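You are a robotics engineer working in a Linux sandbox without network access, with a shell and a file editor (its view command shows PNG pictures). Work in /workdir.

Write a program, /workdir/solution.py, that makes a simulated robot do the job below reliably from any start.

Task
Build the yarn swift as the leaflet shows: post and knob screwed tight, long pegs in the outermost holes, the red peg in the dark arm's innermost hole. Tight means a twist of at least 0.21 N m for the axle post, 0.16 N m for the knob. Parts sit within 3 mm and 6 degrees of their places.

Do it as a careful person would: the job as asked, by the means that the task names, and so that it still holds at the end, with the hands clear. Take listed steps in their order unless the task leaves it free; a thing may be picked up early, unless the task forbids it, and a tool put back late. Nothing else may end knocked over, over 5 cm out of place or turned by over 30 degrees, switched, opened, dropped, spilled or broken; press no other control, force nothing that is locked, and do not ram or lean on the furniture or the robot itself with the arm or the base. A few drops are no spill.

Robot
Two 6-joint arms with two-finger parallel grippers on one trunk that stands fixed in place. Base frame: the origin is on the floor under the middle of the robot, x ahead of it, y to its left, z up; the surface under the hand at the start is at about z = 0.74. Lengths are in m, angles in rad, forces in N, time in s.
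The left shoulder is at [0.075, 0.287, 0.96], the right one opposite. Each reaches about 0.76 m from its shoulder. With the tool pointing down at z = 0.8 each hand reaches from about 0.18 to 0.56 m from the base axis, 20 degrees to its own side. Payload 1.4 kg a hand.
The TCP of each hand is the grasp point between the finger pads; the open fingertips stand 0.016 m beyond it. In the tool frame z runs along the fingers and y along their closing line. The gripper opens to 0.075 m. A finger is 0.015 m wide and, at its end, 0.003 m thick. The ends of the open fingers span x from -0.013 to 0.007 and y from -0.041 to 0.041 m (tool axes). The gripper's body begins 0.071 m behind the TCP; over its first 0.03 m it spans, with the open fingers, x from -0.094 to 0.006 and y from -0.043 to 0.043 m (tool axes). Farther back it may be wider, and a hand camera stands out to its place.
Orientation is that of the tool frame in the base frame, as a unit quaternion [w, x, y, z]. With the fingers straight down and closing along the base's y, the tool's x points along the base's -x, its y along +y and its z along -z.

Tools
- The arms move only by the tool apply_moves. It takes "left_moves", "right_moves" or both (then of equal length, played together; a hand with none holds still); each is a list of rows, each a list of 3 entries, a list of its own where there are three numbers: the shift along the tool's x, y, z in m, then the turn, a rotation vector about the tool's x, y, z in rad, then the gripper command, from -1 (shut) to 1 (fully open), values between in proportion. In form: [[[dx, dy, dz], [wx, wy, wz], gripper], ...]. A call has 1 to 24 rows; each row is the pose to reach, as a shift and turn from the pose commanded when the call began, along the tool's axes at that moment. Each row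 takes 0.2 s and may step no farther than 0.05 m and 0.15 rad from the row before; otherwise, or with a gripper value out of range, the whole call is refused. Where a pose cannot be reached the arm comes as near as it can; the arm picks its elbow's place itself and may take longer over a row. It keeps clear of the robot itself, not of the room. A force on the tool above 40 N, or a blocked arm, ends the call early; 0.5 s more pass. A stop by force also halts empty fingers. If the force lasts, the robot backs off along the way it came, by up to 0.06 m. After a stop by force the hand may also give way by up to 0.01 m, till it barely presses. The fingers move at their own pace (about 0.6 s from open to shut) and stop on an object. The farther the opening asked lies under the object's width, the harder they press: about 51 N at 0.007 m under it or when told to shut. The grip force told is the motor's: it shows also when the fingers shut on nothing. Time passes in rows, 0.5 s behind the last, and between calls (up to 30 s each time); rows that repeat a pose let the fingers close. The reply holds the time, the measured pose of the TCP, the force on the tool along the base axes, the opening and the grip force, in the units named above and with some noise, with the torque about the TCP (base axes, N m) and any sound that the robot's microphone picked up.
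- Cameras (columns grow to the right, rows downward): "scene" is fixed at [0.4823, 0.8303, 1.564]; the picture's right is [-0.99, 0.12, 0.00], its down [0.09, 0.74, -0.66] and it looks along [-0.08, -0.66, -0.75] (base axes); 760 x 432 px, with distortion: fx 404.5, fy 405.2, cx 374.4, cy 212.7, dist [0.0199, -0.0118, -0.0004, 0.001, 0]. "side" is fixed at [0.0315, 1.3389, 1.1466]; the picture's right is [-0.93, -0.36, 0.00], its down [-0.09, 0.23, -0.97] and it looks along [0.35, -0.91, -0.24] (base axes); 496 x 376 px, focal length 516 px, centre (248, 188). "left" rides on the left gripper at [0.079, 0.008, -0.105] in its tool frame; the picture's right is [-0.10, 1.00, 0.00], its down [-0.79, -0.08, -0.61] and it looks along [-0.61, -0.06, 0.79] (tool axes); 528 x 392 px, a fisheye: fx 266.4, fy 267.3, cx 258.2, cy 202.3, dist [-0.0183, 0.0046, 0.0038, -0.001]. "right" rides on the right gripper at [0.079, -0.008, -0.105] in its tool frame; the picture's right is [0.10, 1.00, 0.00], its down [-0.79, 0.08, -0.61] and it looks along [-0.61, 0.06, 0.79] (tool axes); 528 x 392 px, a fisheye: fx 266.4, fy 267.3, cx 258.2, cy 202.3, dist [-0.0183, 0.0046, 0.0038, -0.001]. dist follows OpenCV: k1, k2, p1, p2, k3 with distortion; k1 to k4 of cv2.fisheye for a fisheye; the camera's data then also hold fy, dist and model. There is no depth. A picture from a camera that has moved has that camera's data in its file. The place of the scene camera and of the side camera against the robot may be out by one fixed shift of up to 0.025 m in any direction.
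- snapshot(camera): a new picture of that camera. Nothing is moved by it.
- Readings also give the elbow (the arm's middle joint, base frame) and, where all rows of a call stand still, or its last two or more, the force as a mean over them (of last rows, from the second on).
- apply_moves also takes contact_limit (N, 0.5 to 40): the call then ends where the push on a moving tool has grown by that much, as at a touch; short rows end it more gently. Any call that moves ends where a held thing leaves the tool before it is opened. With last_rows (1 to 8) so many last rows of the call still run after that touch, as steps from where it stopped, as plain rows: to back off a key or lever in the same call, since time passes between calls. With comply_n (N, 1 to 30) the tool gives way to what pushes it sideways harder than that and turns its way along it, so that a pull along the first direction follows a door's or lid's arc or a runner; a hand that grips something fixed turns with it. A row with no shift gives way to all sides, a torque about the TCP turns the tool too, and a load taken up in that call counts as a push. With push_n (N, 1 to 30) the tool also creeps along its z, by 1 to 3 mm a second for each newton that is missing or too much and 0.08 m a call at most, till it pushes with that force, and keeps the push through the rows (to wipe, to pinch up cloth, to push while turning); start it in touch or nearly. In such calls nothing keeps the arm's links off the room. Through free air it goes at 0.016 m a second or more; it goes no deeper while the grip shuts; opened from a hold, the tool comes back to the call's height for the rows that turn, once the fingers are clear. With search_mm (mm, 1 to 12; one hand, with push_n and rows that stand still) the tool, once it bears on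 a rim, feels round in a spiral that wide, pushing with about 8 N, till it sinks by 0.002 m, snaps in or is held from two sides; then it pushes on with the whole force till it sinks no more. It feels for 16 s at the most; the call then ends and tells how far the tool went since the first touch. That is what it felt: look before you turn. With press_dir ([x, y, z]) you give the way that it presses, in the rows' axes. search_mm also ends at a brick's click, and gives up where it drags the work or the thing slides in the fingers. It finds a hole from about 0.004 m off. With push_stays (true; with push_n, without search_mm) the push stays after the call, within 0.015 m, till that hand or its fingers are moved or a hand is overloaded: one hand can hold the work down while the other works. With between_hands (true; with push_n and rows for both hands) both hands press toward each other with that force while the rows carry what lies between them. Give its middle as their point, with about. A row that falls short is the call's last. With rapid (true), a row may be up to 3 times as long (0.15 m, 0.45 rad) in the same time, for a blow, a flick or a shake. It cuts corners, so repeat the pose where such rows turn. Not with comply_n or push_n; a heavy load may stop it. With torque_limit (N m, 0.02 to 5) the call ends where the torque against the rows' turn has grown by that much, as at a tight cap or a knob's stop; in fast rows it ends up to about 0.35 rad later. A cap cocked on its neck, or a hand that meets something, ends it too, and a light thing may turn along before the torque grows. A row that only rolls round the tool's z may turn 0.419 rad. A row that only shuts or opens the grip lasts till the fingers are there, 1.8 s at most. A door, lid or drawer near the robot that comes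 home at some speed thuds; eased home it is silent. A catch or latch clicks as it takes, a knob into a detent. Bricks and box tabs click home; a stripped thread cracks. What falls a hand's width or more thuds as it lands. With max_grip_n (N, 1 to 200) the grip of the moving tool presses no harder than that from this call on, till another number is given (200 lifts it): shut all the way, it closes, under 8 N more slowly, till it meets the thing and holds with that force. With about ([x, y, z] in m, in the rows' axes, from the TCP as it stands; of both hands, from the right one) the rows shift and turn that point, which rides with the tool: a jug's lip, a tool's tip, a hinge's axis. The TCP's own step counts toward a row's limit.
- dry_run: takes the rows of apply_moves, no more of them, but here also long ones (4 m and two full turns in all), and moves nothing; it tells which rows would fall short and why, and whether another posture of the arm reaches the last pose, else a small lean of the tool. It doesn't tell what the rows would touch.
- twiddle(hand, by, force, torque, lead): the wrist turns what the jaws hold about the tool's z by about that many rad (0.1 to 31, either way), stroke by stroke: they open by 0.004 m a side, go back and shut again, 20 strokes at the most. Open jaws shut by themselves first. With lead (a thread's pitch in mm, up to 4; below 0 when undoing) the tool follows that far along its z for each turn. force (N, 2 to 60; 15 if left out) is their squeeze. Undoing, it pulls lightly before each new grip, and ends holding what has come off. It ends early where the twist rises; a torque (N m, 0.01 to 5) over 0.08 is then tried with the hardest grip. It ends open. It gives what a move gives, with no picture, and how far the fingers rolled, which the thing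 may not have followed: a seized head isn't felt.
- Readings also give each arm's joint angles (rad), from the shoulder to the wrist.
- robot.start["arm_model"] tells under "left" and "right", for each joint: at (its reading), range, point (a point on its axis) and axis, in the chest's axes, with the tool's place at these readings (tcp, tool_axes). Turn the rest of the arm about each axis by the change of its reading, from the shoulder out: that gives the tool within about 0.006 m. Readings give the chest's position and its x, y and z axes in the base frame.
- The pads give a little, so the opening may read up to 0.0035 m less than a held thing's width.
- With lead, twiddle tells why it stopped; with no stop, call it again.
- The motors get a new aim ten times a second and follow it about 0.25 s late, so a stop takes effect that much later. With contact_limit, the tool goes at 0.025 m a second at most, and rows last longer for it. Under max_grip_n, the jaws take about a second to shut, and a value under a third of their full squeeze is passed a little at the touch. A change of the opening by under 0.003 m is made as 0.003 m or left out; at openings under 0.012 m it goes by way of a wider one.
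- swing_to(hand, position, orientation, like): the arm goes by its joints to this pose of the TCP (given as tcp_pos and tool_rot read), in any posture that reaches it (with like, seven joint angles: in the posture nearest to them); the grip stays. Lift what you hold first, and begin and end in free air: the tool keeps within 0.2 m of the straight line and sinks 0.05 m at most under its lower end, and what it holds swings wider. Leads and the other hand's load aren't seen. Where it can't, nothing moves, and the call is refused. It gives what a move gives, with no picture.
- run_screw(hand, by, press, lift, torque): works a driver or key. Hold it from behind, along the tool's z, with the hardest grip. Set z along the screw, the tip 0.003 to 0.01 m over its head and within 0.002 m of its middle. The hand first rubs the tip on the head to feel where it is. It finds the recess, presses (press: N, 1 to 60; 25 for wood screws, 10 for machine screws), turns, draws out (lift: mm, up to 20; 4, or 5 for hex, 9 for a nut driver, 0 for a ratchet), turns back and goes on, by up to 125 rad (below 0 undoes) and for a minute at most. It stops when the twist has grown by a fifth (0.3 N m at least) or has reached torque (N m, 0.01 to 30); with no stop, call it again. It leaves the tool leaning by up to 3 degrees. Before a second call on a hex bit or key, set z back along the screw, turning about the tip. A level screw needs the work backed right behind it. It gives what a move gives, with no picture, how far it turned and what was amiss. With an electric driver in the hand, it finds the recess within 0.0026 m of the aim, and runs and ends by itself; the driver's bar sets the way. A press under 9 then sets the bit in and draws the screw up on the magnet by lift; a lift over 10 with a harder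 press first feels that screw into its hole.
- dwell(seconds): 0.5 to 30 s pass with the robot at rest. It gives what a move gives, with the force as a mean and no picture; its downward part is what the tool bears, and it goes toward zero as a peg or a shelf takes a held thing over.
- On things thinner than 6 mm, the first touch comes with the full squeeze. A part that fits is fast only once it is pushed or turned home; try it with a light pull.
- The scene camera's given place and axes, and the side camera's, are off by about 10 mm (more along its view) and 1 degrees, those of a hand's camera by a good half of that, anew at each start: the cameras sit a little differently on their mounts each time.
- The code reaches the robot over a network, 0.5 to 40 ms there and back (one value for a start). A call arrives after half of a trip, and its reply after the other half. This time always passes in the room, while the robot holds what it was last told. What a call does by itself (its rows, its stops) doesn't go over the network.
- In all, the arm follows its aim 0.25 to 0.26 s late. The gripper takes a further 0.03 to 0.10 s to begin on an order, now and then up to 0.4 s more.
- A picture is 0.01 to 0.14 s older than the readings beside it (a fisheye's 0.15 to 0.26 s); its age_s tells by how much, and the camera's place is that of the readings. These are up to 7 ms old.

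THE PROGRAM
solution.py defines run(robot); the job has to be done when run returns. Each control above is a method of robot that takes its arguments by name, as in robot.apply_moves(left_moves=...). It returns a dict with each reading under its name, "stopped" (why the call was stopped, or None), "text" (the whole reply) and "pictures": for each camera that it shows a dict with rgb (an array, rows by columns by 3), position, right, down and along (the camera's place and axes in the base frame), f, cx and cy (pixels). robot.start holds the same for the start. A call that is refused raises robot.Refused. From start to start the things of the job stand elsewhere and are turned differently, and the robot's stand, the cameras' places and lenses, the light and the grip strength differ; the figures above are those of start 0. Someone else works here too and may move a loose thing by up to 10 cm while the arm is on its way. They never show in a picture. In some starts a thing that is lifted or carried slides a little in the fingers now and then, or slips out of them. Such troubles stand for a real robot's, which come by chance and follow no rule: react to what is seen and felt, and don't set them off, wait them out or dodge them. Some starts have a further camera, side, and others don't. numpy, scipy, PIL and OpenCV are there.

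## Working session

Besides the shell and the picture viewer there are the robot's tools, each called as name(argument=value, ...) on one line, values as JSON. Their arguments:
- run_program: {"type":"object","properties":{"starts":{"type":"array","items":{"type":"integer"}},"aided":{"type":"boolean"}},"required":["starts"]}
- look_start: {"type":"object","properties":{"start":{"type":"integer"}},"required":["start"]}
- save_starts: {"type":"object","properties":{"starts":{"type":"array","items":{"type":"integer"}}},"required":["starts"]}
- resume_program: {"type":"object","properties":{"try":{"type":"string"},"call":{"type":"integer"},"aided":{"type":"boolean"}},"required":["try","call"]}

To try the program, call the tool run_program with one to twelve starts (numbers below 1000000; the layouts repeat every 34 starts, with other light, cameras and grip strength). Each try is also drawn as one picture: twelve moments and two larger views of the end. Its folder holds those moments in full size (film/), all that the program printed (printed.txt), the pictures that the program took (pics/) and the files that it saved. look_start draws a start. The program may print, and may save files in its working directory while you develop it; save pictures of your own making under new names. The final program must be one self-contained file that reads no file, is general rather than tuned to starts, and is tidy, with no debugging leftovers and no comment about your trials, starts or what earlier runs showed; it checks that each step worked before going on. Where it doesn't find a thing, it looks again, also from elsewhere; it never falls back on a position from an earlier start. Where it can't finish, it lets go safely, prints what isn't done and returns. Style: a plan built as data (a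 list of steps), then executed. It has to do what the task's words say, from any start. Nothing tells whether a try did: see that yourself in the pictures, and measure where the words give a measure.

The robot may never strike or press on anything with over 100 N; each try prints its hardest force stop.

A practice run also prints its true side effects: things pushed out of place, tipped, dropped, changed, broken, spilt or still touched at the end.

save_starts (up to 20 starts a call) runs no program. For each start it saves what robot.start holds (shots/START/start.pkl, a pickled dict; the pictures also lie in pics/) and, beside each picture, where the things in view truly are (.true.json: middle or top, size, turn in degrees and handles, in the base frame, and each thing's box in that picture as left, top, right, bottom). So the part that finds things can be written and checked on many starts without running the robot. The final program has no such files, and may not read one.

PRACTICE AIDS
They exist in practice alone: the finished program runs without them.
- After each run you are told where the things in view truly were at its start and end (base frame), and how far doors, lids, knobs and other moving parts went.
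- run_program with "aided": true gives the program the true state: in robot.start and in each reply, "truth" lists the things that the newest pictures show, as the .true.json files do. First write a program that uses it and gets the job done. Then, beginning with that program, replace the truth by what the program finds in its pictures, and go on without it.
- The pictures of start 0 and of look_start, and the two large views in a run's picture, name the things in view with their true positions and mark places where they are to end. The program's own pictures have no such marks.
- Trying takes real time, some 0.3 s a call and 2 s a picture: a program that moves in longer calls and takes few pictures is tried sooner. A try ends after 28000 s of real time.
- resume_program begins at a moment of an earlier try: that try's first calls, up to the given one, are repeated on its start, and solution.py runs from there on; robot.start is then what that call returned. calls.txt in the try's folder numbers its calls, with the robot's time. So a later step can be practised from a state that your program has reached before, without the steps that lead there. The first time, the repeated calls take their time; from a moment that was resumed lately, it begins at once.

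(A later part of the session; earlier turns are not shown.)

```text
[637] press 12 [-1.1 -0.7 12.8 -0.3  0.9 -0.5] [ 0.4  0.8 11.5]
[640]   held long peg 4 [-0.1 -0.2  0.4  0.3  0.1  0.1] [ 1.   17.51]
[644] press 13 [-4.9 -1.   5.3 -0.3  1.9 -0.5] [0.6 0.9 8.9]
[645] press 13 [-4.6 -0.7 -2.8 -0.4  1.9 -0.3] [ 0.5  1.  11.1]
[646] press 13 [-3.7 -0.1 -4.4 -0.1  1.7 -0.3] [-0.7  1.4 12.4]
[647] press 13 [-3.3 -0.1 -4.3 -0.1  1.5 -0.3] [-0.5 -0.1 13.2]
[648] press 14 [-2.9 -0.1 -5.1  0.   1.3 -0.4] [ 0.   0.7 14.3]
[649] press 14 [-2.4 -0.2 -5.2  0.   1.2 -0.4] [-0.1  0.7 15.4]
[654] seat long peg 4 [-0.5  0.3  0.   0.8  0.2 -0.9] True
MARK s15 call 654
[658] inner [0.027 1.485]
[660] inner [0.026 1.529]
MARK s16 call 660
[660] holes [np.float64(-1.3), np.float64(-1.1), np.float64(-0.9), np.float64(-0.7)]
[660] rotor 91.08
[660] sweep 91.08 left light arm [ 0.113 -0.     0.019] 1.473
[672] rotor 0.294
[672] hop red peg right [0.001 0.001 0.041] 2.618 [0.383 0.094 0.82 ]
[682]   held red peg [0. 0. 0. 0. 0. 0.] [1.   5.86]
[685]   held red peg [ 0.2 -0.   0.1 -0.   0.1 -0. ] [1.   5.85]
[688] ASTRAY dark arm [[  0.23 162.3 ]] [0.   0.74] [0.4   0.168 0.817]
[688]    -> [0.4   0.168 0.817]
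[688]   held red peg [ 0.1 -0.1 -0.  -0.4  0.1 -0.2] [0.85 6.69]
[691] press 11 [-0.8 -2.1 -1.1 -2.   0.   0.2] [0.4 1.6 7. ]
[692] press 11 [-0.2 -1.  -2.4 -1.   0.1  0.2] [-0.2  0.2 13.4]
[693] press 11 [-0.2 -1.1 -2.8 -0.9  0.   0.2] [ 0.4 -0.1 13.3]
[694] press 14 [ 0.5 -1.4 -3.8 -1.1 -0.1  0.4] [-1.2 -0.2 15.2]
[695] press 14 [ 0.6 -1.5 -3.8 -1.  -0.   0.4] [ 0.2  0.6 15.4]
[700] seat red peg [-0.  -1.2  2.5 -1.6  0.1 -1.6] None
MARK s17 call 700
[700] rotor -1.614
MARK s18 call 700
MARK s19 call 701












END calls 701 real 1944s cpu 113s []

start 5: the program ran to its end; ended at 96 s after 41 calls; force stops 0; side effects: none; picture: runs/024_start5/film.png
truly, at the start (base frame, m): swift base middle [0.404, 0.08, 0.758], turned -159.0 degrees; cross foot middle [0.34, -0.112, 0.752], turned 179.0 degrees; glide washer middle [0.596, 0.015, 0.744], turned 134.0 degrees; glide washer middle [0.213, -0.238, 0.744], turned 37.0 degrees; dark arm middle [0.426, 0.343, 0.75], turned -10.0 degrees; light arm middle [0.435, 0.55, 0.75], turned -25.0 degrees; long peg middle [0.362, -0.223, 0.803], turned -87.0 degrees; long peg middle [0.417, -0.22, 0.803], turned -87.0 degrees; long peg middle [0.472, -0.217, 0.803], turned -87.0 degrees; long peg middle [0.527, -0.214, 0.803], turned -87.0 degrees; short peg middle [0.307, -0.226, 0.779], turned -87.0 degrees; axle post middle [0.467, -0.286, 0.755], turned 0.0 degrees; knob middle [0.628, -0.123, 0.75], turned -172.0 degrees; peg holder middle [0.417, -0.22, 0.751], turned -87.0 degrees
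truly, at the end (base frame, m): swift base middle [0.404, 0.08, 0.758], turned -159.0 degrees; cross foot middle [0.34, -0.112, 0.752], turned 179.0 degrees; glide washer middle [0.596, 0.015, 0.744], turned 134.0 degrees; glide washer middle [0.213, -0.238, 0.744], turned 37.0 degrees; dark arm middle [0.426, 0.343, 0.75], turned -10.0 degrees; light arm middle [0.435, 0.55, 0.75], turned -25.0 degrees; long peg middle [0.362, -0.223, 0.803], turned -87.0 degrees; long peg middle [0.417, -0.22, 0.803], turned -87.0 degrees; long peg middle [0.472, -0.217, 0.803], turned -87.0 degrees; long peg middle [0.527, -0.214, 0.803], turned -87.0 degrees; short peg middle [0.307, -0.226, 0.779], turned -87.0 degrees; axle post middle [0.467, -0.286, 0.755], turned 0.0 degrees; knob middle [0.628, -0.123, 0.75], turned -172.0 degrees; peg holder middle [0.417, -0.22, 0.751], turned -87.0 degrees
MARK s1 call 29
MARK s2 call 29
[29] TROUBLE bring all parts within reach : no hand can get at the washer 1
[31] TROUBLE bring all parts within reach : no hand can get at the washer 1
[33] TROUBLE bring all parts within reach : no hand can get at the washer 1
[35] TROUBLE bring all parts within reach : no hand can get at the washer 1
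[37] TROUBLE bring all parts within reach : no hand can get at the washer 1
[39] TROUBLE bring all parts within reach : no hand can get at the washer 1
GAVE UP bring all parts within reach












END calls 41 real 180s cpu 30s ['29 no hand can get at the washer 1', '31 no hand can get at the washer 1', '33 no hand can get at the washer 1', '35 no hand can get at the washer 1', '37 no hand can get at the washer 1', '39 no hand can get at the washer 1', 'GAVE UP']

start 6: the program ran to its end; ended at 1035 s after 425 calls; force stops 6, the hardest at 40 N; side effects: none; picture: runs/024_start6/film.png
truly, at the start (base frame, m): swift base middle [0.489, 0.213, 0.758], turned -177.0 degrees; cross foot middle [0.439, 0.033, 0.752], turned -2.0 degrees; glide washer middle [0.647, -0.007, 0.744], turned 75.0 degrees; glide washer middle [0.398, 0.128, 0.744], turned 49.0 degrees; dark arm middle [0.497, 0.314, 0.75], turned 172.0 degrees; light arm middle [0.542, 0.639, 0.75], turned -176.0 degrees; long peg middle [0.382, -0.166, 0.803], turned -81.0 degrees; long peg middle [0.436, -0.158, 0.803], turned -81.0 degrees; long peg middle [0.491, -0.15, 0.803], turned -81.0 degrees; long peg middle [0.545, -0.142, 0.803], turned -81.0 degrees; short peg middle [0.328, -0.175, 0.779], turned -81.0 degrees; axle post middle [0.768, -0.132, 0.755], turned -165.0 degrees; knob middle [0.665, 0.095, 0.75], turned 31.0 degrees; peg holder middle [0.436, -0.158, 0.751], turned -81.0 degrees
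truly, at the end (base frame, m): swift base middle [0.398, 0.144, 0.758], turned -134.0 degrees; cross foot middle [0.397, 0.144, 0.752], turned -44.0 degrees; glide washer middle [0.595, 0.005, 0.744], turned 74.0 degrees; glide washer middle [0.314, 0.403, 0.744], turned 64.0 degrees; dark arm middle [0.497, 0.314, 0.75], turned 172.0 degrees; light arm middle [0.542, 0.639, 0.75], turned -176.0 degrees; long peg middle [0.382, -0.166, 0.803], turned -81.0 degrees; long peg middle [0.436, -0.158, 0.803], turned -81.0 degrees; long peg middle [0.491, -0.15, 0.803], turned -80.0 degrees; long peg middle [0.545, -0.142, 0.803], turned -79.0 degrees; short peg middle [0.328, -0.175, 0.779], turned -81.0 degrees; axle post middle [0.971, -0.162, 0.755], turned 162.0 degrees; knob middle [0.665, 0.095, 0.75], turned 31.0 degrees; peg holder middle [0.436, -0.158, 0.751], turned -81.0 degrees
0, the hardest at 40 N', 'stopped in row 7 (right hand): the force on the tool passed its limit at 40 N (the readings are from after the stop); the commanded pose is now the measured one']
[257] TROUBLE screw the axle post tight : the right arm was stopped on its way
[261] ASTRAY post [[ 0.17 50.99]] [0. 1.] [ 0.844 -0.123  0.755]
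[261]    -> [ 0.844 -0.12   0.755]
[261] drag post right [-0.013 -0.002  0.07 ] 2.059 [-0.09  0.    0.  ]
[267] down [ -5.7   0.8 -10.9  -0.4   1.8   0.7] [-0.5 -0.8  6.7]
[268] dragged [-93.2  -8.6 -21.   -1.    2.4  -1.7] [4.9 0.6 3.7]
[272] now [ 0.    -0.006 -0.   ]
[272] drag post right [-0.015 -0.001  0.08 ] 2.164 [-0.09  0.    0.  ]
[278] down [ -6.3   0.9 -12.   -0.2   2.2   0.4] [3.7 1.6 6.9]
[279] dragged [-93.6  -8.9 -20.9  -0.5   2.   -1.7] [5.9 0.4 3.3]
[283] now [-0.004  0.005  0.   ]
[283] drag post right [-0.015 -0.001  0.08 ] 2.164 [-0.09  0.    0.  ]
[289] down [ -6.2   2.3 -12.4  -0.5   2.    0.8] [-1.5  0.5  7.3]
[290] dragged [-94.   -8.  -20.6  -1.1   2.   -1.3] [5.3 0.5 2.6]
[294] now [ 0.003 -0.005  0.   ]
[294] drag post right [-0.013 -0.002  0.07 ] 2.059 [-0.09  0.    0.  ]
[300] down [ -5.5  -1.  -11.3  -0.3   2.    0.1] [-2.7 -0.4  9.5]
[301] dragged [-93.1 -12.5 -21.1  -0.7   2.4  -1.9] [3.9 1.4 2.8]
[305] now [-0.003  0.007  0.   ]
[305] drag post right [-0.013 -0.003  0.07 ] 2.059 [-0.09  0.    0.  ]
[311] down [ -5.9   0.3 -10.9  -0.1   1.9   0.3] [-1.6 -0.2  7.4]
[312] dragged [-92.9  -9.8 -21.   -0.5   2.5  -1.8] [ 4.2 -0.5  2.6]
[316] now [-0.028  0.036  0.   ]
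[316] TROUBLE screw the axle post tight : no hand can take the post there
[318] drag post right [-0.023 -0.004  0.042] 1.955 [-0.078 -0.045  0.   ]
[324] down [-3.4 -1.9 -9.1 -0.4  1.  -0. ] [-5.5 -1.4  8.3]
[325] dragged [-91.  -36.1 -31.3  -1.6   4.5   1.2] [4.  2.7 2.8]
[358] TROUBLE screw the axle post tight : the post isn't to be seen
[390] TROUBLE screw the axle post tight : the post isn't to be seen
[422] TROUBLE screw the axle post tight : the post isn't to be seen
GAVE UP screw the axle post tight












END calls 425 real 864s cpu 122s ['68 the right arm was stopped on its way', '117 the right arm was stopped on its way', '124 the right arm was stopped on its way', '144 the post has moved', '238 the right arm was stopped on its way', '257 the right arm was stopped on its way', '316 no hand can take the post there', "358 the post isn't to be seen", "390 the post isn't to be seen", "422 the post isn't to be seen", 'GAVE UP']

start 8: the program ran to its end; ended at 1692 s after 734 calls; force stops 0; side effects: none; picture: runs/024_start8/film.png
truly, at the start (base frame, m): swift base middle [0.432, 0.288, 0.758], turned 101.0 degrees; cross foot middle [0.468, 0.029, 0.752], turned 3.0 degrees; glide washer middle [0.257, 0.067, 0.744], turned 121.0 degrees; glide washer middle [0.549, 0.095, 0.744], turned 0.0 degrees; dark arm middle [0.44, 0.485, 0.75], turned 4.0 degrees; light arm middle [0.465, 0.658, 0.75], turned -31.0 degrees; long peg middle [0.469, -0.217, 0.803], turned -70.0 degrees; long peg middle [0.52, -0.198, 0.803], turned -70.0 degrees; long peg middle [0.572, -0.179, 0.803], turned -70.0 degrees; long peg middle [0.623, -0.16, 0.803], turned -70.0 degrees; short peg middle [0.417, -0.236, 0.779], turned -70.0 degrees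; axle post middle [0.493, -0.066, 0.755], turned -99.0 degrees; knob middle [0.59, 0.259, 0.75], turned 112.0 degrees; peg holder middle [0.52, -0.198, 0.751], turned -70.0 degrees
truly, at the end (base frame, m): swift base middle [0.413, 0.168, 0.758], turned -177.0 degrees; cross foot middle [0.413, 0.169, 0.752], turned -87.0 degrees; glide washer middle [0.413, 0.169, 0.841], turned -66.0 degrees; glide washer middle [0.413, 0.169, 0.813], turned -162.0 degrees; dark arm middle [0.413, 0.169, 0.827], turned -177.0 degrees; light arm middle [0.413, 0.169, 0.827], turned 94.0 degrees; long peg middle [0.399, 0.358, 0.879], turned 169.0 degrees; long peg middle [0.223, 0.159, 0.879], turned -133.0 degrees; long peg middle [0.427, -0.022, 0.879], turned 4.0 degrees; long peg middle [0.603, 0.178, 0.879], turned 92.0 degrees; short peg middle [0.339, 0.166, 0.854], turned -63.0 degrees; axle post middle [0.413, 0.168, 0.811], turned -79.0 degrees; knob middle [0.413, 0.168, 0.856], turned 97.0 degrees; peg holder middle [0.514, -0.2, 0.751], turned -70.0 degrees
[629] press 12 [ 0.7 -3.3 13.1 -0.7 -0.2  0. ] [-0.6 -0.3 12.9]
[630] press 12 [ 0.6 -2.8 13.  -0.7 -0.2  0.1] [-0.9 -0.9 13.5]
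[633]   held long peg 4 [ 0.  -0.3 -0.1  0.2  0.2 -0.2] [ 0.73 59.  ]
[638] press 13 [-3.1 -5.7  4.6 -1.6  0.7 -0. ] [-3.   0.5 10.4]
[639] press 13 [-2.9 -5.1 -3.8 -1.5  0.6  0. ] [-0.1  0.9 11.5]
[640] press 13 [-2.1 -4.2 -5.3 -1.2  0.4  0.1] [ 0.3 -0.3 15.1]
[641] press 13 [-2.1 -4.2 -5.6 -1.1  0.4  0. ] [ 0.2 -0.9 15.7]
[642] press 14 [-2.2 -4.6 -6.2 -0.9  0.5 -0.1] [ 0.4 -0.7 15.7]
[647] seat long peg 4 [-0.2  0.5  0.2  0.5  1.9  0.3] True
MARK s15 call 647
[650] inner [1.196 0.   ]
[652] inner [1.191 0.089]
MARK s16 call 652
[652] holes [np.float64(-1.0), np.float64(-0.9), np.float64(-0.8), np.float64(-0.7)]
[652] rotor 90.814
[652] sweep 90.814 left dark arm [ 0.113 -0.     0.019] 1.475
[664] ASTRAY base [] [0.   0.67] [0.406 0.167 0.74 ]
[664]    -> [0.406 0.167 0.74 ]
[664] rotor 0.613
[664] hop red peg right [-0.001 -0.001  0.041] 2.618 [0.331 0.164 0.82 ]
[674]   held red peg [0. 0. 0. 0. 0. 0.] [ 0.88 25.  ]
[677]   held red peg [-0.   0.   0.1 -0.  -0.7  0. ] [ 0.76 25.  ]
[680]   held red peg [ 0.   0.1  0.3 -0.3 -0.6  0.2] [ 0.96 25.  ]
[684] press 11 [-0.4 -0.1 15.4 -0.3  0.1  0.2] [ 1.   0.  11.6]
[685] press 11 [-0.3  0.4 15.3 -0.1  0.1  0.3] [ 0.2  1.9 12.8]
[688] ASTRAY dark arm [[  0.24 208.93]] [0. 1.] [0.406 0.168 0.817]
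[688]    -> [0.406 0.168 0.817]
[688]   held red peg [-0.  -0.  -0.3  0.  -0.1 -0. ] [ 0.95 21.  ]
[693] press 12 [-0.5 -0.8 13.  -0.7  0.1  0.5] [-0.1  0.4 11.1]
[694] press 12 [-0.1 -0.7 12.8 -0.6  0.   0.3] [ 0.4  1.  13.1]
[698]   held red peg [-0.5 -0.2  0.1  0.  -0.5  0. ] [ 0.88 26.  ]
[703] press 13 [-0.6 -2.6 11.4 -0.7  0.1  0.2] [ 0.   0.6 12.9]
[704] press 13 [-0.5 -2.2 11.2 -0.6  0.1  0.2] [ 0.7  0.5 15.3]
[708]   held red peg [-0.  -0.  -0.3  0.4 -0.2 -0.2] [ 0.9 20. ]
[713] press 14 [-0.2 -9.  -4.7 -2.5  0.6  0.1] [-2.  -0.8  9.4]
[714] press 14 [-0.1 -7.  -5.8 -1.8  0.2  0.2] [-0.4  0.5 17. ]
[715] press 14 [-0.3 -6.8 -5.9 -1.8  0.2  0.1] [ 0.   1.4 16.2]
[716] press 14 [-0.4 -6.7 -6.1 -1.6  0.2  0.1] [ 0.6 -1.3 15.5]
[721] seat red peg [ 0.8  0.1  0.4  3.2 -1.3 -0.4] True
MARK s17 call 721
[721] rotor -11.782
[721] sweep -11.782 left dark arm [ 0.113 -0.     0.019] 1.477
[724] ASTRAY holder [[  0.24 100.72]] [0. 1.] [ 0.511 -0.198  0.74 ]
[724]    -> [ 0.508 -0.199  0.74 ]
[733] rotor -0.786
MARK s18 call 733
MARK s19 call 734












END calls 734 real 2371s cpu 122s []

start 9: the program ran to its end; ended at 2017 s after 892 calls; force stops 1, the hardest at 41 N; side effects: none; picture: runs/024_start9/film.png
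truly, at the start (base frame, m): swift base middle [0.484, 0.266, 0.758], turned -120.0 degrees; cross foot middle [0.278, 0.047, 0.752], turned 0.0 degrees; glide washer middle [0.211, 0.278, 0.744], turned -64.0 degrees; glide washer middle [0.352, 0.178, 0.744], turned 90.0 degrees; dark arm middle [0.356, 0.477, 0.75], turned 7.0 degrees; light arm middle [0.386, 0.597, 0.75], turned 3.0 degrees; long peg middle [0.227, -0.087, 0.803], turned -110.0 degrees; long peg middle [0.279, -0.106, 0.803], turned -110.0 degrees; long peg middle [0.331, -0.124, 0.803], turned -110.0 degrees; long peg middle [0.383, -0.143, 0.803], turned -110.0 degrees; short peg middle [0.175, -0.069, 0.779], turned -110.0 degrees; axle post middle [0.514, 0.043, 0.755], turned -10.0 degrees; knob middle [0.5, -0.082, 0.75], turned 37.0 degrees; peg holder middle [0.279, -0.106, 0.751], turned -110.0 degrees; leaflet middle [0.714, 0.3, 0.873], turned -90.0 degrees
truly, at the end (base frame, m): swift base middle [0.511, 0.236, 0.758], turned -138.0 degrees; cross foot middle [0.511, 0.236, 0.752], turned 133.0 degrees; glide washer middle [0.511, 0.236, 0.841], turned 64.0 degrees; glide washer middle [0.511, 0.235, 0.813], turned 111.0 degrees; dark arm middle [0.511, 0.236, 0.827], turned 34.0 degrees; light arm middle [0.511, 0.236, 0.827], turned -56.0 degrees; long peg middle [0.303, 0.494, 0.748], turned -36.0 degrees; long peg middle [0.279, -0.106, 0.803], turned -110.0 degrees; long peg middle [0.331, -0.124, 0.803], turned -110.0 degrees; long peg middle [0.382, -0.143, 0.803], turned -110.0 degrees; short peg middle [0.175, -0.068, 0.778], turned -110.0 degrees; axle post middle [0.511, 0.236, 0.811], turned -169.0 degrees; knob middle [0.511, 0.236, 0.858], turned 45.0 degrees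; peg holder middle [0.279, -0.106, 0.751], turned -110.0 degrees
peg 1 [ 0.7  0.3 -0.8 -0.4 -0.3  0. ] [ 0.59 35.04]
[803] ASTRAY long peg 1 [[ 0.1  35.04]] [0. 1.] [0.393 0.346 0.919]
[803]    -> [0.394 0.347 0.919]
[803]   held long peg 1 [-0.1  0.3  0.1  0.4 -0.5 -0. ] [ 0.19 35.64]
[811] ASTRAY long peg 1 [[ 0.13 35.64]] [0. 1.] [0.275 0.124 0.926]
[811]    -> [0.271 0.126 0.924]
[811]   held long peg 1 [0. 0. 0. 0. 0. 0.] [ 0.34 36.45]
[818]   held long peg 1 [0. 0. 0. 0. 0. 0.] [ 0.38 39.98]
[820]   held long peg 1 [ 0.3  0.6  0.6 -0.6  0.7  0.6] [ 0.46 41.67]
[822] ASTRAY long peg 1 [[ 0.3  41.67]] [0. 1.] [0.34  0.457 0.921]
[822]    -> [0.34  0.449 0.914]
[822]   held long peg 1 [ 8.9 -0.   6.5 -0.1  7.7  0.7] [ 0.68 49.98]
[827]   held long peg 1 [0. 0. 0. 0. 0. 0.] [ 0.39 49.95]
[832] TROUBLE press long peg 1 into an outermost hole : the base isn't to be seen
[836]   held long peg 1 [0. 0. 0. 0. 0. 0.] [ 0.71 49.62]
[838]   held long peg 1 [ 0.2 -0.1 -0.2  0.2 -0.   0.2] [ 0.48 49.61]
[846]   held long peg 1 [0. 0. 0. 0. 0. 0.] [ 0.64 49.62]
[850] holes [np.float64(-0.4), np.float64(-0.4), np.float64(-0.2), np.float64(-0.2)]
[853] ASTRAY dark arm [[ 0.21 40.03]] [0.01 0.2 ] [0.522 0.228 0.817]
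[853]    -> [0.522 0.228 0.817]
[853]   held long peg 1 [0. 0. 0. 0. 0. 0.] [ 0.58 50.23]
[858] rotor 8.571
[858] hop long peg 1 left [-0.     0.     0.087] 3.142 [0.363 0.124 0.819]
[862] ASTRAY long peg 1 [[ 0.33 61.55]] [0. 1.] [0.284 0.443 0.74 ]
[862]    -> [0.286 0.45  0.74 ]
[865] TROUBLE press long peg 1 into an outermost hole : the fingers missed the long peg 1
[869] holes [np.float64(-0.2), np.float64(-0.2), np.float64(-0.0), np.float64(-0.0)]
[869] hop long peg 1 left [-0.     0.     0.087] 3.142 [0.363 0.124 0.82 ]
[876] TROUBLE press long peg 1 into an outermost hole : the fingers missed the long peg 1
[880] holes [np.float64(-0.2), np.float64(-0.2), np.float64(-0.0), np.float64(-0.0)]
[880] hop long peg 1 left [-0.     0.     0.087] 3.142 [0.363 0.124 0.82 ]
[887] TROUBLE press long peg 1 into an outermost hole : the fingers missed the long peg 1
GAVE UP press long peg 1 into an outermost hole












END calls 892 real 2871s cpu 178s ['53 the washer 1 has moved', "149 the foot doesn't go in", "372 the dark arm doesn't go in", "417 the dark arm doesn't go in", "788 the long peg 1 doesn't go in", '796 the left arm was stopped on its way', "832 the base isn't to be seen", '865 the fingers missed the long peg 1', '876 the fingers missed the long peg 1', '887 the fingers missed the long peg 1', 'GAVE UP']

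start 14: the program ran to its end; ended at 510 s after 225 calls; force stops 0; side effects: none; picture: runs/024_start14/film.png
truly, at the start (base frame, m): swift base middle [0.311, 0.241, 0.758], turned 113.0 degrees; cross foot middle [0.29, 0.046, 0.752], turned 4.0 degrees; glide washer middle [0.523, -0.132, 0.744], turned 20.0 degrees; glide washer middle [0.298, -0.062, 0.744], turned -156.0 degrees; dark arm middle [0.381, 0.527, 0.75], turned 1.0 degrees; light arm middle [0.457, 0.605, 0.75], turned -1.0 degrees; long peg middle [0.279, -0.169, 0.803], turned -87.0 degrees; long peg middle [0.333, -0.166, 0.803], turned -87.0 degrees; long peg middle [0.388, -0.163, 0.803], turned -87.0 degrees; long peg middle [0.443, -0.16, 0.803], turned -87.0 degrees; short peg middle [0.224, -0.172, 0.779], turned -87.0 degrees; axle post middle [0.401, -0.073, 0.755], turned -157.0 degrees; knob middle [0.453, 0.315, 0.75], turned -50.0 degrees; peg holder middle [0.333, -0.166, 0.751], turned -87.0 degrees; leaflet middle [0.646, 0.226, 0.873], turned -105.0 degrees
truly, at the end (base frame, m): swift base middle [0.311, 0.241, 0.758], turned 113.0 degrees; cross foot middle [0.319, 0.033, 0.752], turned -2.0 degrees; glide washer middle [0.523, -0.132, 0.744], turned 20.0 degrees; glide washer middle [0.298, -0.062, 0.744], turned -156.0 degrees; dark arm middle [0.433, 0.508, 0.75], turned -3.0 degrees; light arm middle [0.457, 0.605, 0.75], turned -1.0 degrees; long peg middle [0.279, -0.169, 0.803], turned -87.0 degrees; long peg middle [0.333, -0.166, 0.803], turned -87.0 degrees; long peg middle [0.388, -0.163, 0.803], turned -87.0 degrees; long peg middle [0.443, -0.16, 0.803], turned -87.0 degrees; short peg middle [0.224, -0.172, 0.779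], turned -87.0 degrees; axle post middle [0.401, -0.073, 0.755], turned -157.0 degrees; knob middle [0.453, 0.315, 0.75], turned -50.0 degrees; peg holder middle [0.333, -0.166, 0.751], turned -87.0 degrees
134] drag dark arm left [-0.129  0.001  0.036] 3.142 [0.045 0.    0.   ]
[139] down [-0.8 -1.1 -1.8 -0.4 -0.2  0.1] [ 0.3 -0.5  6.1]
[140] dragged [22.2 -6.1 -1.7 -2.   4.4 -0. ] [-3.6 -0.5  7. ]
[144] now [ 0.002 -0.    -0.   ]
[144] drag dark arm left [-0.129  0.001  0.037] 3.142 [0.045 0.    0.   ]
[149] down [ 0.7 -0.2 -1.9 -0.3 -0.2  0.1] [0.2 1.1 7.8]
[150] dragged [21.5 -5.1 -1.9 -1.7  4.5  0.1] [-3.4  0.1  6.5]
[154] now [ 0.001 -0.    -0.   ]
[154] drag dark arm left [-0.129  0.001  0.036] 3.142 [0.045 0.    0.   ]
[159] down [-0.1 -0.9 -1.7 -0.3 -0.1  0.1] [-0.9 -0.6  7.4]
[160] dragged [21.6 -5.6 -1.9 -2.   4.6  0.1] [-2.8 -1.   5.8]
[164] now [ 0.001 -0.     0.   ]
[164] drag dark arm left [-0.129  0.001  0.036] 3.142 [0.045 0.    0.   ]
[169] down [-1.1 -1.3 -1.9 -0.5  0.1 -0.2] [0.4 0.6 8.3]
[170] dragged [19.1 -4.4 -2.1 -1.7  5.3 -0.1] [-5.4 -1.3  9. ]
[174] now [ 0.021 -0.002 -0.   ]
[174] TROUBLE set out the base : no hand can take the dark arm there
[176] drag dark arm left [-0.129  0.001  0.036] 3.142 [ 0.023 -0.039  0.   ]
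[181] down [ 0.3 -1.5 -1.5 -0.4 -0.2 -0.2] [-0.8 -0.5  6.5]
[182] dragged [ 17.  -35.5  -4.9   0.4   0.9  -0.5] [-0.2  0.6  1.3]
[186] now [ 0.001 -0.001  0.   ]
[186] drag dark arm left [-0.129  0.001  0.036] 3.142 [ 0.023 -0.039  0.   ]
[191] down [ 0.6 -0.7 -1.7 -0.3 -0.2 -0.3] [1.2 0.  7.8]
[192] dragged [ 16.  -39.8 -10.1  -0.7   1.4  -0.6] [-0.8  0.2  1.5]
[196] now [ 0. -0. -0.]
[196] drag dark arm left [-0.129  0.001  0.037] 3.142 [ 0.023 -0.039  0.   ]
[201] down [ 0.6 -0.5 -1.9 -0.3 -0.2  0.1] [0.6 0.3 7.2]
[202] dragged [ 18.3 -33.3  -4.5   0.7   0.4   0.2] [-0.7  0.9  0.8]
[206] now [ 0.001 -0.001  0.   ]
[206] drag dark arm left [ 0.076 -0.002  0.036] 2.705 [ 0.039 -0.023  0.   ]
[211] down [-4.8 -1.9 -4.6 -0.4  1.2 -0.1] [-0.5  0.9  7.1]
[212] dragged [ 8.4 -9.9 -4.   1.9  6.5  1.5] [-4.6  1.   9.7]
[216] now [ 0.009 -0.011 -0.   ]
[216] TROUBLE set out the base : no hand can get at the dark arm
[218] TROUBLE set out the base : no hand can get at the dark arm
[220] TROUBLE set out the base : no hand can get at the dark arm
[222] TROUBLE set out the base : no hand can get at the dark arm
GAVE UP set out the base












END calls 225 real 503s cpu 83s ['122 no hand can take the dark arm there', '174 no hand can take the dark arm there', '216 no hand can get at the dark arm', '218 no hand can get at the dark arm', '220 no hand can get at the dark arm', '222 no hand can get at the dark arm', 'GAVE UP']

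start 16: the program ran to its end; ended at 1221 s after 533 calls; force stops 0; side effects: none; picture: runs/024_start16/film.png
truly, at the start (base frame, m): swift base middle [0.549, 0.166, 0.758], turned -108.0 degrees; cross foot middle [0.42, 0.048, 0.752], turned -87.0 degrees; glide washer middle [0.5, -0.276, 0.744], turned -149.0 degrees; glide washer middle [0.709, 0.01, 0.744], turned 92.0 degrees; dark arm middle [0.559, 0.386, 0.75], turned 172.0 degrees; light arm middle [0.616, 0.586, 0.75], turned -3.0 degrees; long peg middle [0.455, -0.2, 0.803], turned -90.0 degrees; long peg middle [0.51, -0.2, 0.803], turned -90.0 degrees; long peg middle [0.565, -0.2, 0.803], turned -90.0 degrees; long peg middle [0.62, -0.2, 0.803], turned -90.0 degrees; short peg middle [0.4, -0.2, 0.779], turned -90.0 degrees; axle post middle [0.601, -0.078, 0.755], turned -141.0 degrees; knob middle [0.491, -0.062, 0.75], turned -153.0 degrees; peg holder middle [0.51, -0.2, 0.751], turned -90.0 degrees
truly, at the end (base frame, m): swift base middle [0.432, 0.183, 0.758], turned 46.0 degrees; cross foot middle [0.432, 0.183, 0.752], turned -44.0 degrees; glide washer middle [0.5, -0.276, 0.744], turned -149.0 degrees; glide washer middle [0.43, 0.281, 0.744], turned 158.0 degrees; dark arm middle [0.559, 0.386, 0.75], turned 172.0 degrees; light arm middle [0.616, 0.586, 0.75], turned -3.0 degrees; long peg middle [0.455, -0.2, 0.803], turned -90.0 degrees; long peg middle [0.51, -0.2, 0.803], turned -90.0 degrees; long peg middle [0.565, -0.2, 0.803], turned -90.0 degrees; long peg middle [0.62, -0.2, 0.803], turned -90.0 degrees; short peg middle [0.4, -0.2, 0.779], turned -90.0 degrees; axle post middle [0.432, 0.183, 0.811], turned -78.0 degrees; knob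 middle [0.491, -0.062, 0.75], turned -153.0 degrees; peg holder middle [0.51, -0.2, 0.751], turned -90.0 degrees
-0.1 -0.1  0.   0.1] [ 0.63 26.3 ]
[480]   held washer 1 [-0.2 -0.3  0.2 -0.1  0.   0.1] [ 0.7  27.04]
[483]   held washer 1 [ 0.2  0.2 -0.1  0.1  0.  -0.1] [ 0.73 26.3 ]
[484] lower [ 0.4 -0.9 50.3 -0.3  0.   0.3] [0. 0. 0.]
[485]   held washer 1 [-0.1 -0.1  0.  -0.1 -0.   0.1] [ 0.65 25.77]
[487] lower [-0.3 -1.5 50.7 -0.7  0.   0.3] [0. 0. 0.]
[488]   held washer 1 [-0.  -0.   0.1  0.1  0.  -0.1] [ 0.69 25.77]
[490] lower [ 0.  -1.9 50.5 -0.8  0.1  0.2] [0. 0. 0.]
[491]   held washer 1 [ 0.  -0.  -0.1 -0.   0.1 -0. ] [ 0.61 25.77]
[493] lower [ 0.9 -2.4 50.8 -1.1 -0.   0.2] [0.001 0.    0.   ]
[494]   held washer 1 [-0.1  0.   0.1 -0.2  0.2  0.2] [ 0.65 25.76]
[496] lower [-1.  -0.6 50.6 -1.1  0.1  0.1] [-0.001  0.001  0.   ]
[497]   held washer 1 [-0.  -0.  -0.   0.1 -0.  -0.1] [ 0.73 25.76]
[499] lower [ 0.   1.3 40.3 -0.2  0.1  0.2] [ 0.    -0.001  0.   ]
[500] lower [-0.   0.8 38.7 -0.4  0.1  0.4] [ 0.    -0.001  0.   ]
[501]   held washer 1 [-0.1  0.   0.  -0.1  0.   0.1] [ 0.71 23.76]
[503] lower [ 0.3  1.5 38.4 -0.3  0.1  0.1] [0.001 0.001 0.   ]
[504]   held washer 1 [ 0.1  0.1 -0.1 -0.2  0.2  0.1] [ 0.71 24.28]
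[506] lower [-0.3  0.8 38.5 -0.5 -0.   0.3] [-0.001 -0.     0.   ]
[507]   held washer 1 [ 0.1 -0.  -0.2  0.  -0.  -0. ] [ 0.67 24.28]
[509] lower [ 0.4  1.9 38.5 -0.1  0.2  0.4] [ 0.001 -0.001  0.   ]
[510]   held washer 1 [-0.1  0.2  0.  -0.1 -0.1  0.1] [ 0.71 24.28]
[512] lower [ 0.3  1.6 38.7 -0.4 -0.1  0.3] [-0.     0.002  0.   ]
[513]   held washer 1 [ 0.2 -0.2 -0.1  0.2  0.3 -0.1] [ 0.75 24.27]
[515] lower [ 0.   1.9 38.5  0.3 -0.1  0.6] [-0.001 -0.002  0.   ]
[516]   held washer 1 [ 0.  -0.1 -0.1  0.1 -0.1 -0.1] [ 0.63 24.49]
[518] lower [ 0.4  1.9 38.7  0.3  0.5  0.4] [0.002 0.001 0.   ]
[519]   held washer 1 [ 0.1 -0.1 -0.1  0.1  0.1 -0.1] [ 0.71 24.49]
[521] lower [-0.1  1.9 38.5  0.3  0.   0.6] [-0.002  0.001  0.   ]
[521] TROUBLE put the first washer on : the washer 1 doesn't go in
[523]   held washer 1 [-0.1 -0.1  0.2  0.1  0.2 -0.1] [ 0.68 27.48]
GAVE UP put the first washer on
[527] ASTRAY base [[ 0.33 71.13]] [0.   0.53] [0.427 0.18  0.74 ]
[527]    -> [0.427 0.181 0.74 ]
[527]   held washer 1 [-0.5  0.2  0.6 -0.2 -0.2  0.2] [ 1.   24.75]












END calls 533 real 1330s cpu 112s ['44 the foot has moved', "294 the washer 1 doesn't go in", "340 the washer 1 doesn't go in", "385 the washer 1 doesn't go in", "430 the washer 1 doesn't go in", "475 the washer 1 doesn't go in", "521 the washer 1 doesn't go in", 'GAVE UP']

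start 21: the program ran to its end; ended at 1300 s after 467 calls; force stops 0; side effects: none; picture: runs/024_start21/film.png
truly, at the start (base frame, m): swift base middle [0.532, 0.117, 0.758], turned 113.0 degrees; cross foot middle [0.704, -0.005, 0.752], turned 96.0 degrees; glide washer middle [0.315, -0.226, 0.744], turned 171.0 degrees; glide washer middle [0.511, -0.122, 0.744], turned 145.0 degrees; dark arm middle [0.502, 0.307, 0.75], turned 2.0 degrees; light arm middle [0.556, 0.451, 0.75], turned -175.0 degrees; long peg middle [0.443, -0.25, 0.803], turned -92.0 degrees; long peg middle [0.498, -0.251, 0.803], turned -92.0 degrees; long peg middle [0.553, -0.253, 0.803], turned -92.0 degrees; long peg middle [0.608, -0.254, 0.803], turned -92.0 degrees; short peg middle [0.388, -0.248, 0.779], turned -92.0 degrees; axle post middle [0.368, -0.093, 0.755], turned -19.0 degrees; knob middle [0.534, -0.358, 0.75], turned -115.0 degrees; peg holder middle [0.498, -0.251, 0.751], turned -92.0 degrees
truly, at the end (base frame, m): swift base middle [0.394, 0.128, 0.758], turned -135.0 degrees; cross foot middle [0.684, 0.008, 0.752], turned 98.0 degrees; glide washer middle [0.315, -0.226, 0.744], turned 171.0 degrees; glide washer middle [0.511, -0.122, 0.744], turned 145.0 degrees; dark arm middle [0.502, 0.307, 0.75], turned 2.0 degrees; light arm middle [0.556, 0.451, 0.75], turned -175.0 degrees; long peg middle [0.443, -0.25, 0.803], turned -92.0 degrees; long peg middle [0.498, -0.251, 0.803], turned -92.0 degrees; long peg middle [0.553, -0.253, 0.803], turned -92.0 degrees; long peg middle [0.608, -0.254, 0.803], turned -92.0 degrees; short peg middle [0.388, -0.248, 0.779], turned -92.0 degrees; axle post middle [0.368, -0.093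, 0.755], turned -19.0 degrees; knob middle [0.534, -0.358, 0.75], turned -115.0 degrees; peg holder middle [0.498, -0.251, 0.751], turned -92.0 degrees
6 -0.008  0.036] 2.269 [-0.078  0.045  0.   ]
[352] down [-0.6 -1.5 -1.3  0.1 -0.1 -0.1] [-2.7  0.2  9. ]
[353] dragged [-88.2  42.1 -24.1   1.7   2.3  -0.5] [ 2.9 -2.8  3.1]
[358] now [ 0.  0. -0.]
[358] drag foot left [-0.036 -0.008  0.036] 2.269 [-0.078  0.045  0.   ]
[365] down [ 0.4 -0.3 -1.2  0.4 -0.2  0. ] [-0.9  0.3  7.5]
[366] dragged [-88.9  43.8 -24.1   1.6   2.6  -0.2] [ 0.8 -2.5  3.9]
[371] now [ 0. -0. -0.]
[371] drag foot left [-0.036 -0.008  0.036] 2.269 [-0.078  0.045  0.   ]
[378] down [-0.5 -1.5 -2.7 -0.   0.  -0.4] [-0.8  0.5  8. ]
[379] dragged [-88.1  44.9 -24.2   1.4   2.6  -0.3] [ 1.6 -2.3  2.6]
[384] now [ 0. -0. -0.]
[384] drag foot left [-0.037 -0.009  0.035] 2.164 [-0.078  0.045  0.   ]
[391] down [-0.8  0.5 -1.8  0.2 -0.1  0.2] [-1.6  0.6  8.6]
[392] dragged [-88.5  43.6 -24.5   2.1   2.8  -0.5] [ 2.9 -1.4  3.6]
[397] now [-0.001  0.    -0.   ]
[397] TROUBLE cross the foot over the base : no hand can take the foot there
[399] drag foot left [-0.036 -0.008  0.036] 2.269 [-0.078  0.045  0.   ]
[406] down [-0.4 -0.8 -1.6  0.1  0.   0.2] [0.  0.1 7.7]
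[407] dragged [-88.8  42.7 -24.2   1.4   2.6  -0.4] [ 3.7 -2.7  2.5]
[412] now [ 0. -0. -0.]
[412] drag foot left [-0.036 -0.008  0.036] 2.269 [-0.078  0.045  0.   ]
[419] down [-0.5 -1.  -0.9  0.1 -0.1 -0.2] [ 0.1 -0.1  7.6]
[420] dragged [-88.9  43.4 -24.8   1.6   2.3  -0.6] [ 2.9 -2.5  4.4]
[425] now [ 0. -0. -0.]
[425] drag foot left [-0.036 -0.008  0.036] 2.269 [-0.078  0.045  0.   ]
[432] down [ 0.7 -0.7 -1.5  0.  -0.3 -0.1] [-0.2  0.2  7.3]
[433] dragged [-86.8  42.8 -24.1   1.5   2.1  -0.4] [ 4.7 -1.5  2.5]
[438] now [ 0. -0. -0.]
[438] drag foot left [-0.036 -0.008  0.036] 2.269 [-0.078  0.045  0.   ]
[445] down [ 0.4 -0.6 -1.  -0.  -0.1 -0. ] [-1.3  0.   7.3]
[446] dragged [-87.8  42.7 -23.9   1.6   2.7  -0.3] [ 3.8 -3.4  2.2]
[451] now [ 0. -0. -0.]
[451] drag foot left [-0.036 -0.008  0.036] 2.269 [-0.078  0.045  0.   ]
[458] down [ 0.1 -0.9 -1.3 -0.1 -0.2 -0.1] [0.  0.4 7.8]
[459] dragged [-88.7  43.8 -24.1   1.6   2.5  -0.6] [ 3.8 -1.5  2.6]
[464] now [ 0.001 -0.    -0.   ]
[464] TROUBLE cross the foot over the base : no hand can take the foot there
GAVE UP cross the foot over the base












END calls 467 real 947s cpu 99s ['144 no hand can take the foot there', '201 no hand can take the foot there', '263 no hand can take the foot there', '330 no hand can take the foot there', '397 no hand can take the foot there', '464 no hand can take the foot there', 'GAVE UP']

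start 27: the program ran to its end; ended at 1794 s after 796 calls; force stops 0; side effects: none; picture: runs/024_start27/film.png
truly, at the start (base frame, m): swift base middle [0.423, 0.326, 0.758], turned -172.0 degrees; cross foot middle [0.63, 0.121, 0.752], turned 90.0 degrees; glide washer middle [0.373, 0.064, 0.744], turned 25.0 degrees; glide washer middle [0.557, 0.15, 0.744], turned 26.0 degrees; dark arm middle [0.438, 0.502, 0.75], turned -5.0 degrees; light arm middle [0.521, 0.603, 0.75], turned 177.0 degrees; long peg middle [0.312, -0.079, 0.803], turned -84.0 degrees; long peg middle [0.366, -0.073, 0.803], turned -84.0 degrees; long peg middle [0.421, -0.067, 0.803], turned -84.0 degrees; long peg middle [0.476, -0.061, 0.803], turned -84.0 degrees; short peg middle [0.257, -0.085, 0.779], turned -84.0 degrees; axle post middle [0.342, 0.248, 0.755], turned 178.0 degrees; knob middle [0.375, -0.241, 0.75], turned -79.0 degrees; peg holder middle [0.366, -0.073, 0.751], turned -84.0 degrees
truly, at the end (base frame, m): swift base middle [0.39, 0.187, 0.758], turned -128.0 degrees; cross foot middle [0.39, 0.187, 0.752], turned -38.0 degrees; glide washer middle [0.39, 0.188, 0.813], turned 134.0 degrees; glide washer middle [0.39, 0.188, 0.841], turned 116.0 degrees; dark arm middle [0.39, 0.187, 0.827], turned 137.0 degrees; light arm middle [0.39, 0.187, 0.827], turned -132.0 degrees; long peg middle [0.251, 0.317, 0.879], turned 47.0 degrees; long peg middle [0.516, 0.329, 0.878], turned -27.0 degrees; long peg middle [0.526, 0.061, 0.883], turned 170.0 degrees; long peg middle [0.475, -0.061, 0.803], turned -84.0 degrees; short peg middle [0.256, -0.082, 0.779], turned -84.0 degrees; axle post middle [0.39, 0.187, 0.811], turned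 103.0 degrees; knob middle [0.39, 0.187, 0.856], turned 21.0 degrees; peg holder middle [0.365, -0.071, 0.751], turned -84.0 degrees
0.     0.019] 1.502
[740] ASTRAY dark arm [[  0.15 120.31]] [0.01 0.55] [0.391 0.181 0.817]
[740]    -> [0.391 0.181 0.817]
[742] ASTRAY dark arm [[  0.17 109.33]] [0.  0.5] [0.391 0.182 0.817]
[742]    -> [0.391 0.182 0.817]
[750] ASTRAY dark arm [[  0.17 120.42]] [0.19 0.57] [0.392 0.183 0.817]
[750]    -> [0.392 0.183 0.817]
[750] rotor 3.96
[753] ASTRAY dark arm [[ 0.18 77.83]] [0.04 0.44] [0.392 0.183 0.817]
[753]    -> [0.392 0.183 0.817]
[753] drag long peg 3 left [-0.023  0.006  0.081] 2.705 [-0.078 -0.045  0.   ]
[757] ASTRAY long peg 3 [[ 0.   79.18]] [0.93 1.  ] [0.614 0.159 0.748]
[757]    -> None
[757] TROUBLE press long peg 3 into an outermost hole : the long peg 3 has moved
[764] ASTRAY dark arm [[  0.33 130.55]] [0.   0.71] [0.393 0.183 0.817]
[764]    -> [0.393 0.183 0.817]
[764] holes [np.float64(-6.3), np.float64(-6.2), np.float64(-6.1), np.float64(-6.0)]
[764] drag long peg 3 left [-0.021 -0.005  0.075] 2.443 [-0.078  0.045  0.   ]
[767] ASTRAY long peg 3 [[ 0.04 78.67]] [0.67 1.  ] [0.644 0.222 0.748]
[767]    -> None
[767] TROUBLE press long peg 3 into an outermost hole : the long peg 3 has moved
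[773] holes [np.float64(-0.6), np.float64(-0.5), np.float64(-0.3), np.float64(-0.3)]
[773] hop long peg 3 left [0.002 0.001 0.086] 2.356 [0.532 0.055 0.831]
[775] ASTRAY long peg 3 [[ 0.11 64.35]] [0.54 1.  ] [0.628 0.267 0.74 ]
[775]    -> None
[775] TROUBLE press long peg 3 into an outermost hole : the long peg 3 has moved
[781] holes [np.float64(-0.6), np.float64(-0.5), np.float64(-0.3), np.float64(-0.3)]
[781] hop long peg 3 left [0.002 0.001 0.086] 2.356 [0.533 0.055 0.831]
[783] ASTRAY long peg 3 [[ 0.   62.56]] [0.41 1.  ] [0.64  0.251 0.74 ]
[783]    -> None
[783] TROUBLE press long peg 3 into an outermost hole : the long peg 3 has moved
[789] holes [np.float64(-0.6), np.float64(-0.5), np.float64(-0.3), np.float64(-0.3)]
[789] hop long peg 3 left [ 0.002 -0.001  0.086] 2.356 [0.533 0.055 0.83 ]
[791] ASTRAY long peg 3 [[ 0.   62.37]] [0.93 1.  ] [ 0.565 -0.025  0.74 ]
[791]    -> None
[791] TROUBLE press long peg 3 into an outermost hole : the long peg 3 has moved
GAVE UP press long peg 3 into an outermost hole












END calls 796 real 2367s cpu 169s ['46 the left arm was stopped on its way', '95 the post has moved', '728 the right arm was stopped on its way', '757 the long peg 3 has moved', '767 the long peg 3 has moved', '775 the long peg 3 has moved', '783 the long peg 3 has moved', '791 the long peg 3 has moved', 'GAVE UP']

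start 28: the program ran to its end; ended at 878 s after 406 calls; force stops 0; side effects: none; picture: runs/024_start28/film.png
truly, at the start (base frame, m): swift base middle [0.435, 0.292, 0.758], turned 49.0 degrees; cross foot middle [0.432, 0.039, 0.752], turned 13.0 degrees; glide washer middle [0.5, -0.057, 0.744], turned 85.0 degrees; glide washer middle [0.678, 0.071, 0.744], turned -79.0 degrees; dark arm middle [0.429, 0.493, 0.75], turned 0.0 degrees; light arm middle [0.548, 0.656, 0.75], turned -15.0 degrees; long peg middle [0.414, -0.161, 0.803], turned -96.0 degrees; long peg middle [0.469, -0.167, 0.803], turned -96.0 degrees; long peg middle [0.524, -0.173, 0.803], turned -96.0 degrees; long peg middle [0.578, -0.179, 0.803], turned -96.0 degrees; short peg middle [0.36, -0.155, 0.779], turned -96.0 degrees; axle post middle [0.483, -0.266, 0.755], turned 4.0 degrees; knob middle [0.675, -0.005, 0.75], turned 11.0 degrees; peg holder middle [0.469, -0.167, 0.751], turned -96.0 degrees
truly, at the end (base frame, m): swift base middle [0.405, 0.155, 0.758], turned 31.0 degrees; cross foot middle [0.406, 0.155, 0.752], turned -59.0 degrees; glide washer middle [0.405, 0.155, 0.813], turned 163.0 degrees; glide washer middle [0.678, 0.071, 0.744], turned -79.0 degrees; dark arm middle [0.405, 0.155, 0.827], turned 31.0 degrees; light arm middle [0.548, 0.656, 0.75], turned -15.0 degrees; long peg middle [0.414, -0.161, 0.803], turned -96.0 degrees; long peg middle [0.469, -0.167, 0.803], turned -96.0 degrees; long peg middle [0.524, -0.173, 0.803], turned -96.0 degrees; long peg middle [0.578, -0.179, 0.803], turned -96.0 degrees; short peg middle [0.36, -0.155, 0.779], turned -96.0 degrees; axle post middle [0.405, 0.155, 0.811], turned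 -110.0 degrees; knob middle [0.675, -0.005, 0.75], turned 11.0 degrees; peg holder middle [0.469, -0.167, 0.751], turned -96.0 degrees
0.3  6.4 -0.8  1.8 -0.3] True
[251] TROUBLE put the dark arm on : the dark arm isn't in its seat
[255] hop dark arm left [-0.003 -0.     0.019] 3.142 [0.393 0.155 0.817]
[264]   held dark arm [0. 0. 0. 0. 0. 0.] [ 0.97 79.33]
[266]   held dark arm [-0.3 -0.   0.3 -0.   0.   0. ] [ 1.   79.29]
[269]   held dark arm [-0.1 -0.   0.2 -0.2  0.1  0.1] [ 1.   81.61]
[270] lower [-0.5  0.8 35.4  0.2  0.  -0.3] [0. 0. 0.]
[271] lower [-0.3  0.7 24.   0.2 -0.1 -0.4] [0. 0. 0.]
[272] lower [-0.1  0.6 13.   0.2 -0.1 -0.4] [0. 0. 0.]
[273] lower [ 0.1  0.4  1.9  0.1 -0.2 -0.4] [0. 0. 0.]
[274] lower [ 0.7  0.6  1.   0.  -0.2 -0.3] [0. 0. 0.]
[277] seat dark arm [-0.5 -0.2  3.  -1.3  0.8 -0.6] True
[277] TROUBLE put the dark arm on : the dark arm isn't in its seat
[281] hop dark arm left [-0.003 -0.     0.019] 3.142 [0.393 0.155 0.817]
[290]   held dark arm [0. 0. 0. 0. 0. 0.] [ 0.99 81.98]
[292]   held dark arm [ 0.   0.2  0.  -0.7  0.2  0. ] [ 0.99 83.86]
[295]   held dark arm [ 0.2  0.2  1.6 -0.2 -0.4 -0.1] [ 1.   81.24]
[296] lower [ 1.7 -0.3 42.3 -0.4 -0.7  0.3] [0. 0. 0.]
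[297] lower [ 1.7 -0.3 42.1 -0.6 -0.6  0.3] [0. 0. 0.]
[298]   held dark arm [ 0.2 -0.   0.   0.3  0.4  0.1] [ 0.86 80.84]
[300] lower [ 1.9  0.8 42.4 -0.6 -0.6  0.2] [0. 0. 0.]
[301]   held dark arm [ 0.2 -0.  -0.2  0.2  0.2  0.1] [ 0.95 79.74]
[302] STOP stopped in row 13 (left hand): the held thing left the tool; the commanded pose is now the measured one ["left joints allow a turn about the tool's z of: [2.967, -1.047]", 'stopped in row 13 (left hand): the held thing left the tool; the commanded pose is now the measured one']
[302] TROUBLE put the dark arm on : the left arm was stopped on its way
[305] ASTRAY base [[  0.18 130.8 ]] [0.   0.87] [0.393 0.155 0.74 ]
[305]    -> [0.393 0.155 0.74 ]
[337] TROUBLE put the dark arm on : the dark arm isn't to be seen
[350] ASTRAY base [[  0.2  133.92]] [0.   0.99] [0.393 0.155 0.74 ]
[350]    -> [0.393 0.155 0.74 ]
[370] TROUBLE put the dark arm on : the dark arm isn't to be seen
[389] ASTRAY base [[ 0.23 51.64]] [0.   0.27] [0.393 0.155 0.74 ]
[389]    -> [0.393 0.155 0.74 ]
[403] TROUBLE put the dark arm on : the dark arm isn't to be seen
GAVE UP put the dark arm on












END calls 406 real 886s cpu 102s ["251 the dark arm isn't in its seat", "277 the dark arm isn't in its seat", '302 the left arm was stopped on its way', "337 the dark arm isn't to be seen", "370 the dark arm isn't to be seen", "403 the dark arm isn't to be seen", 'GAVE UP']
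```

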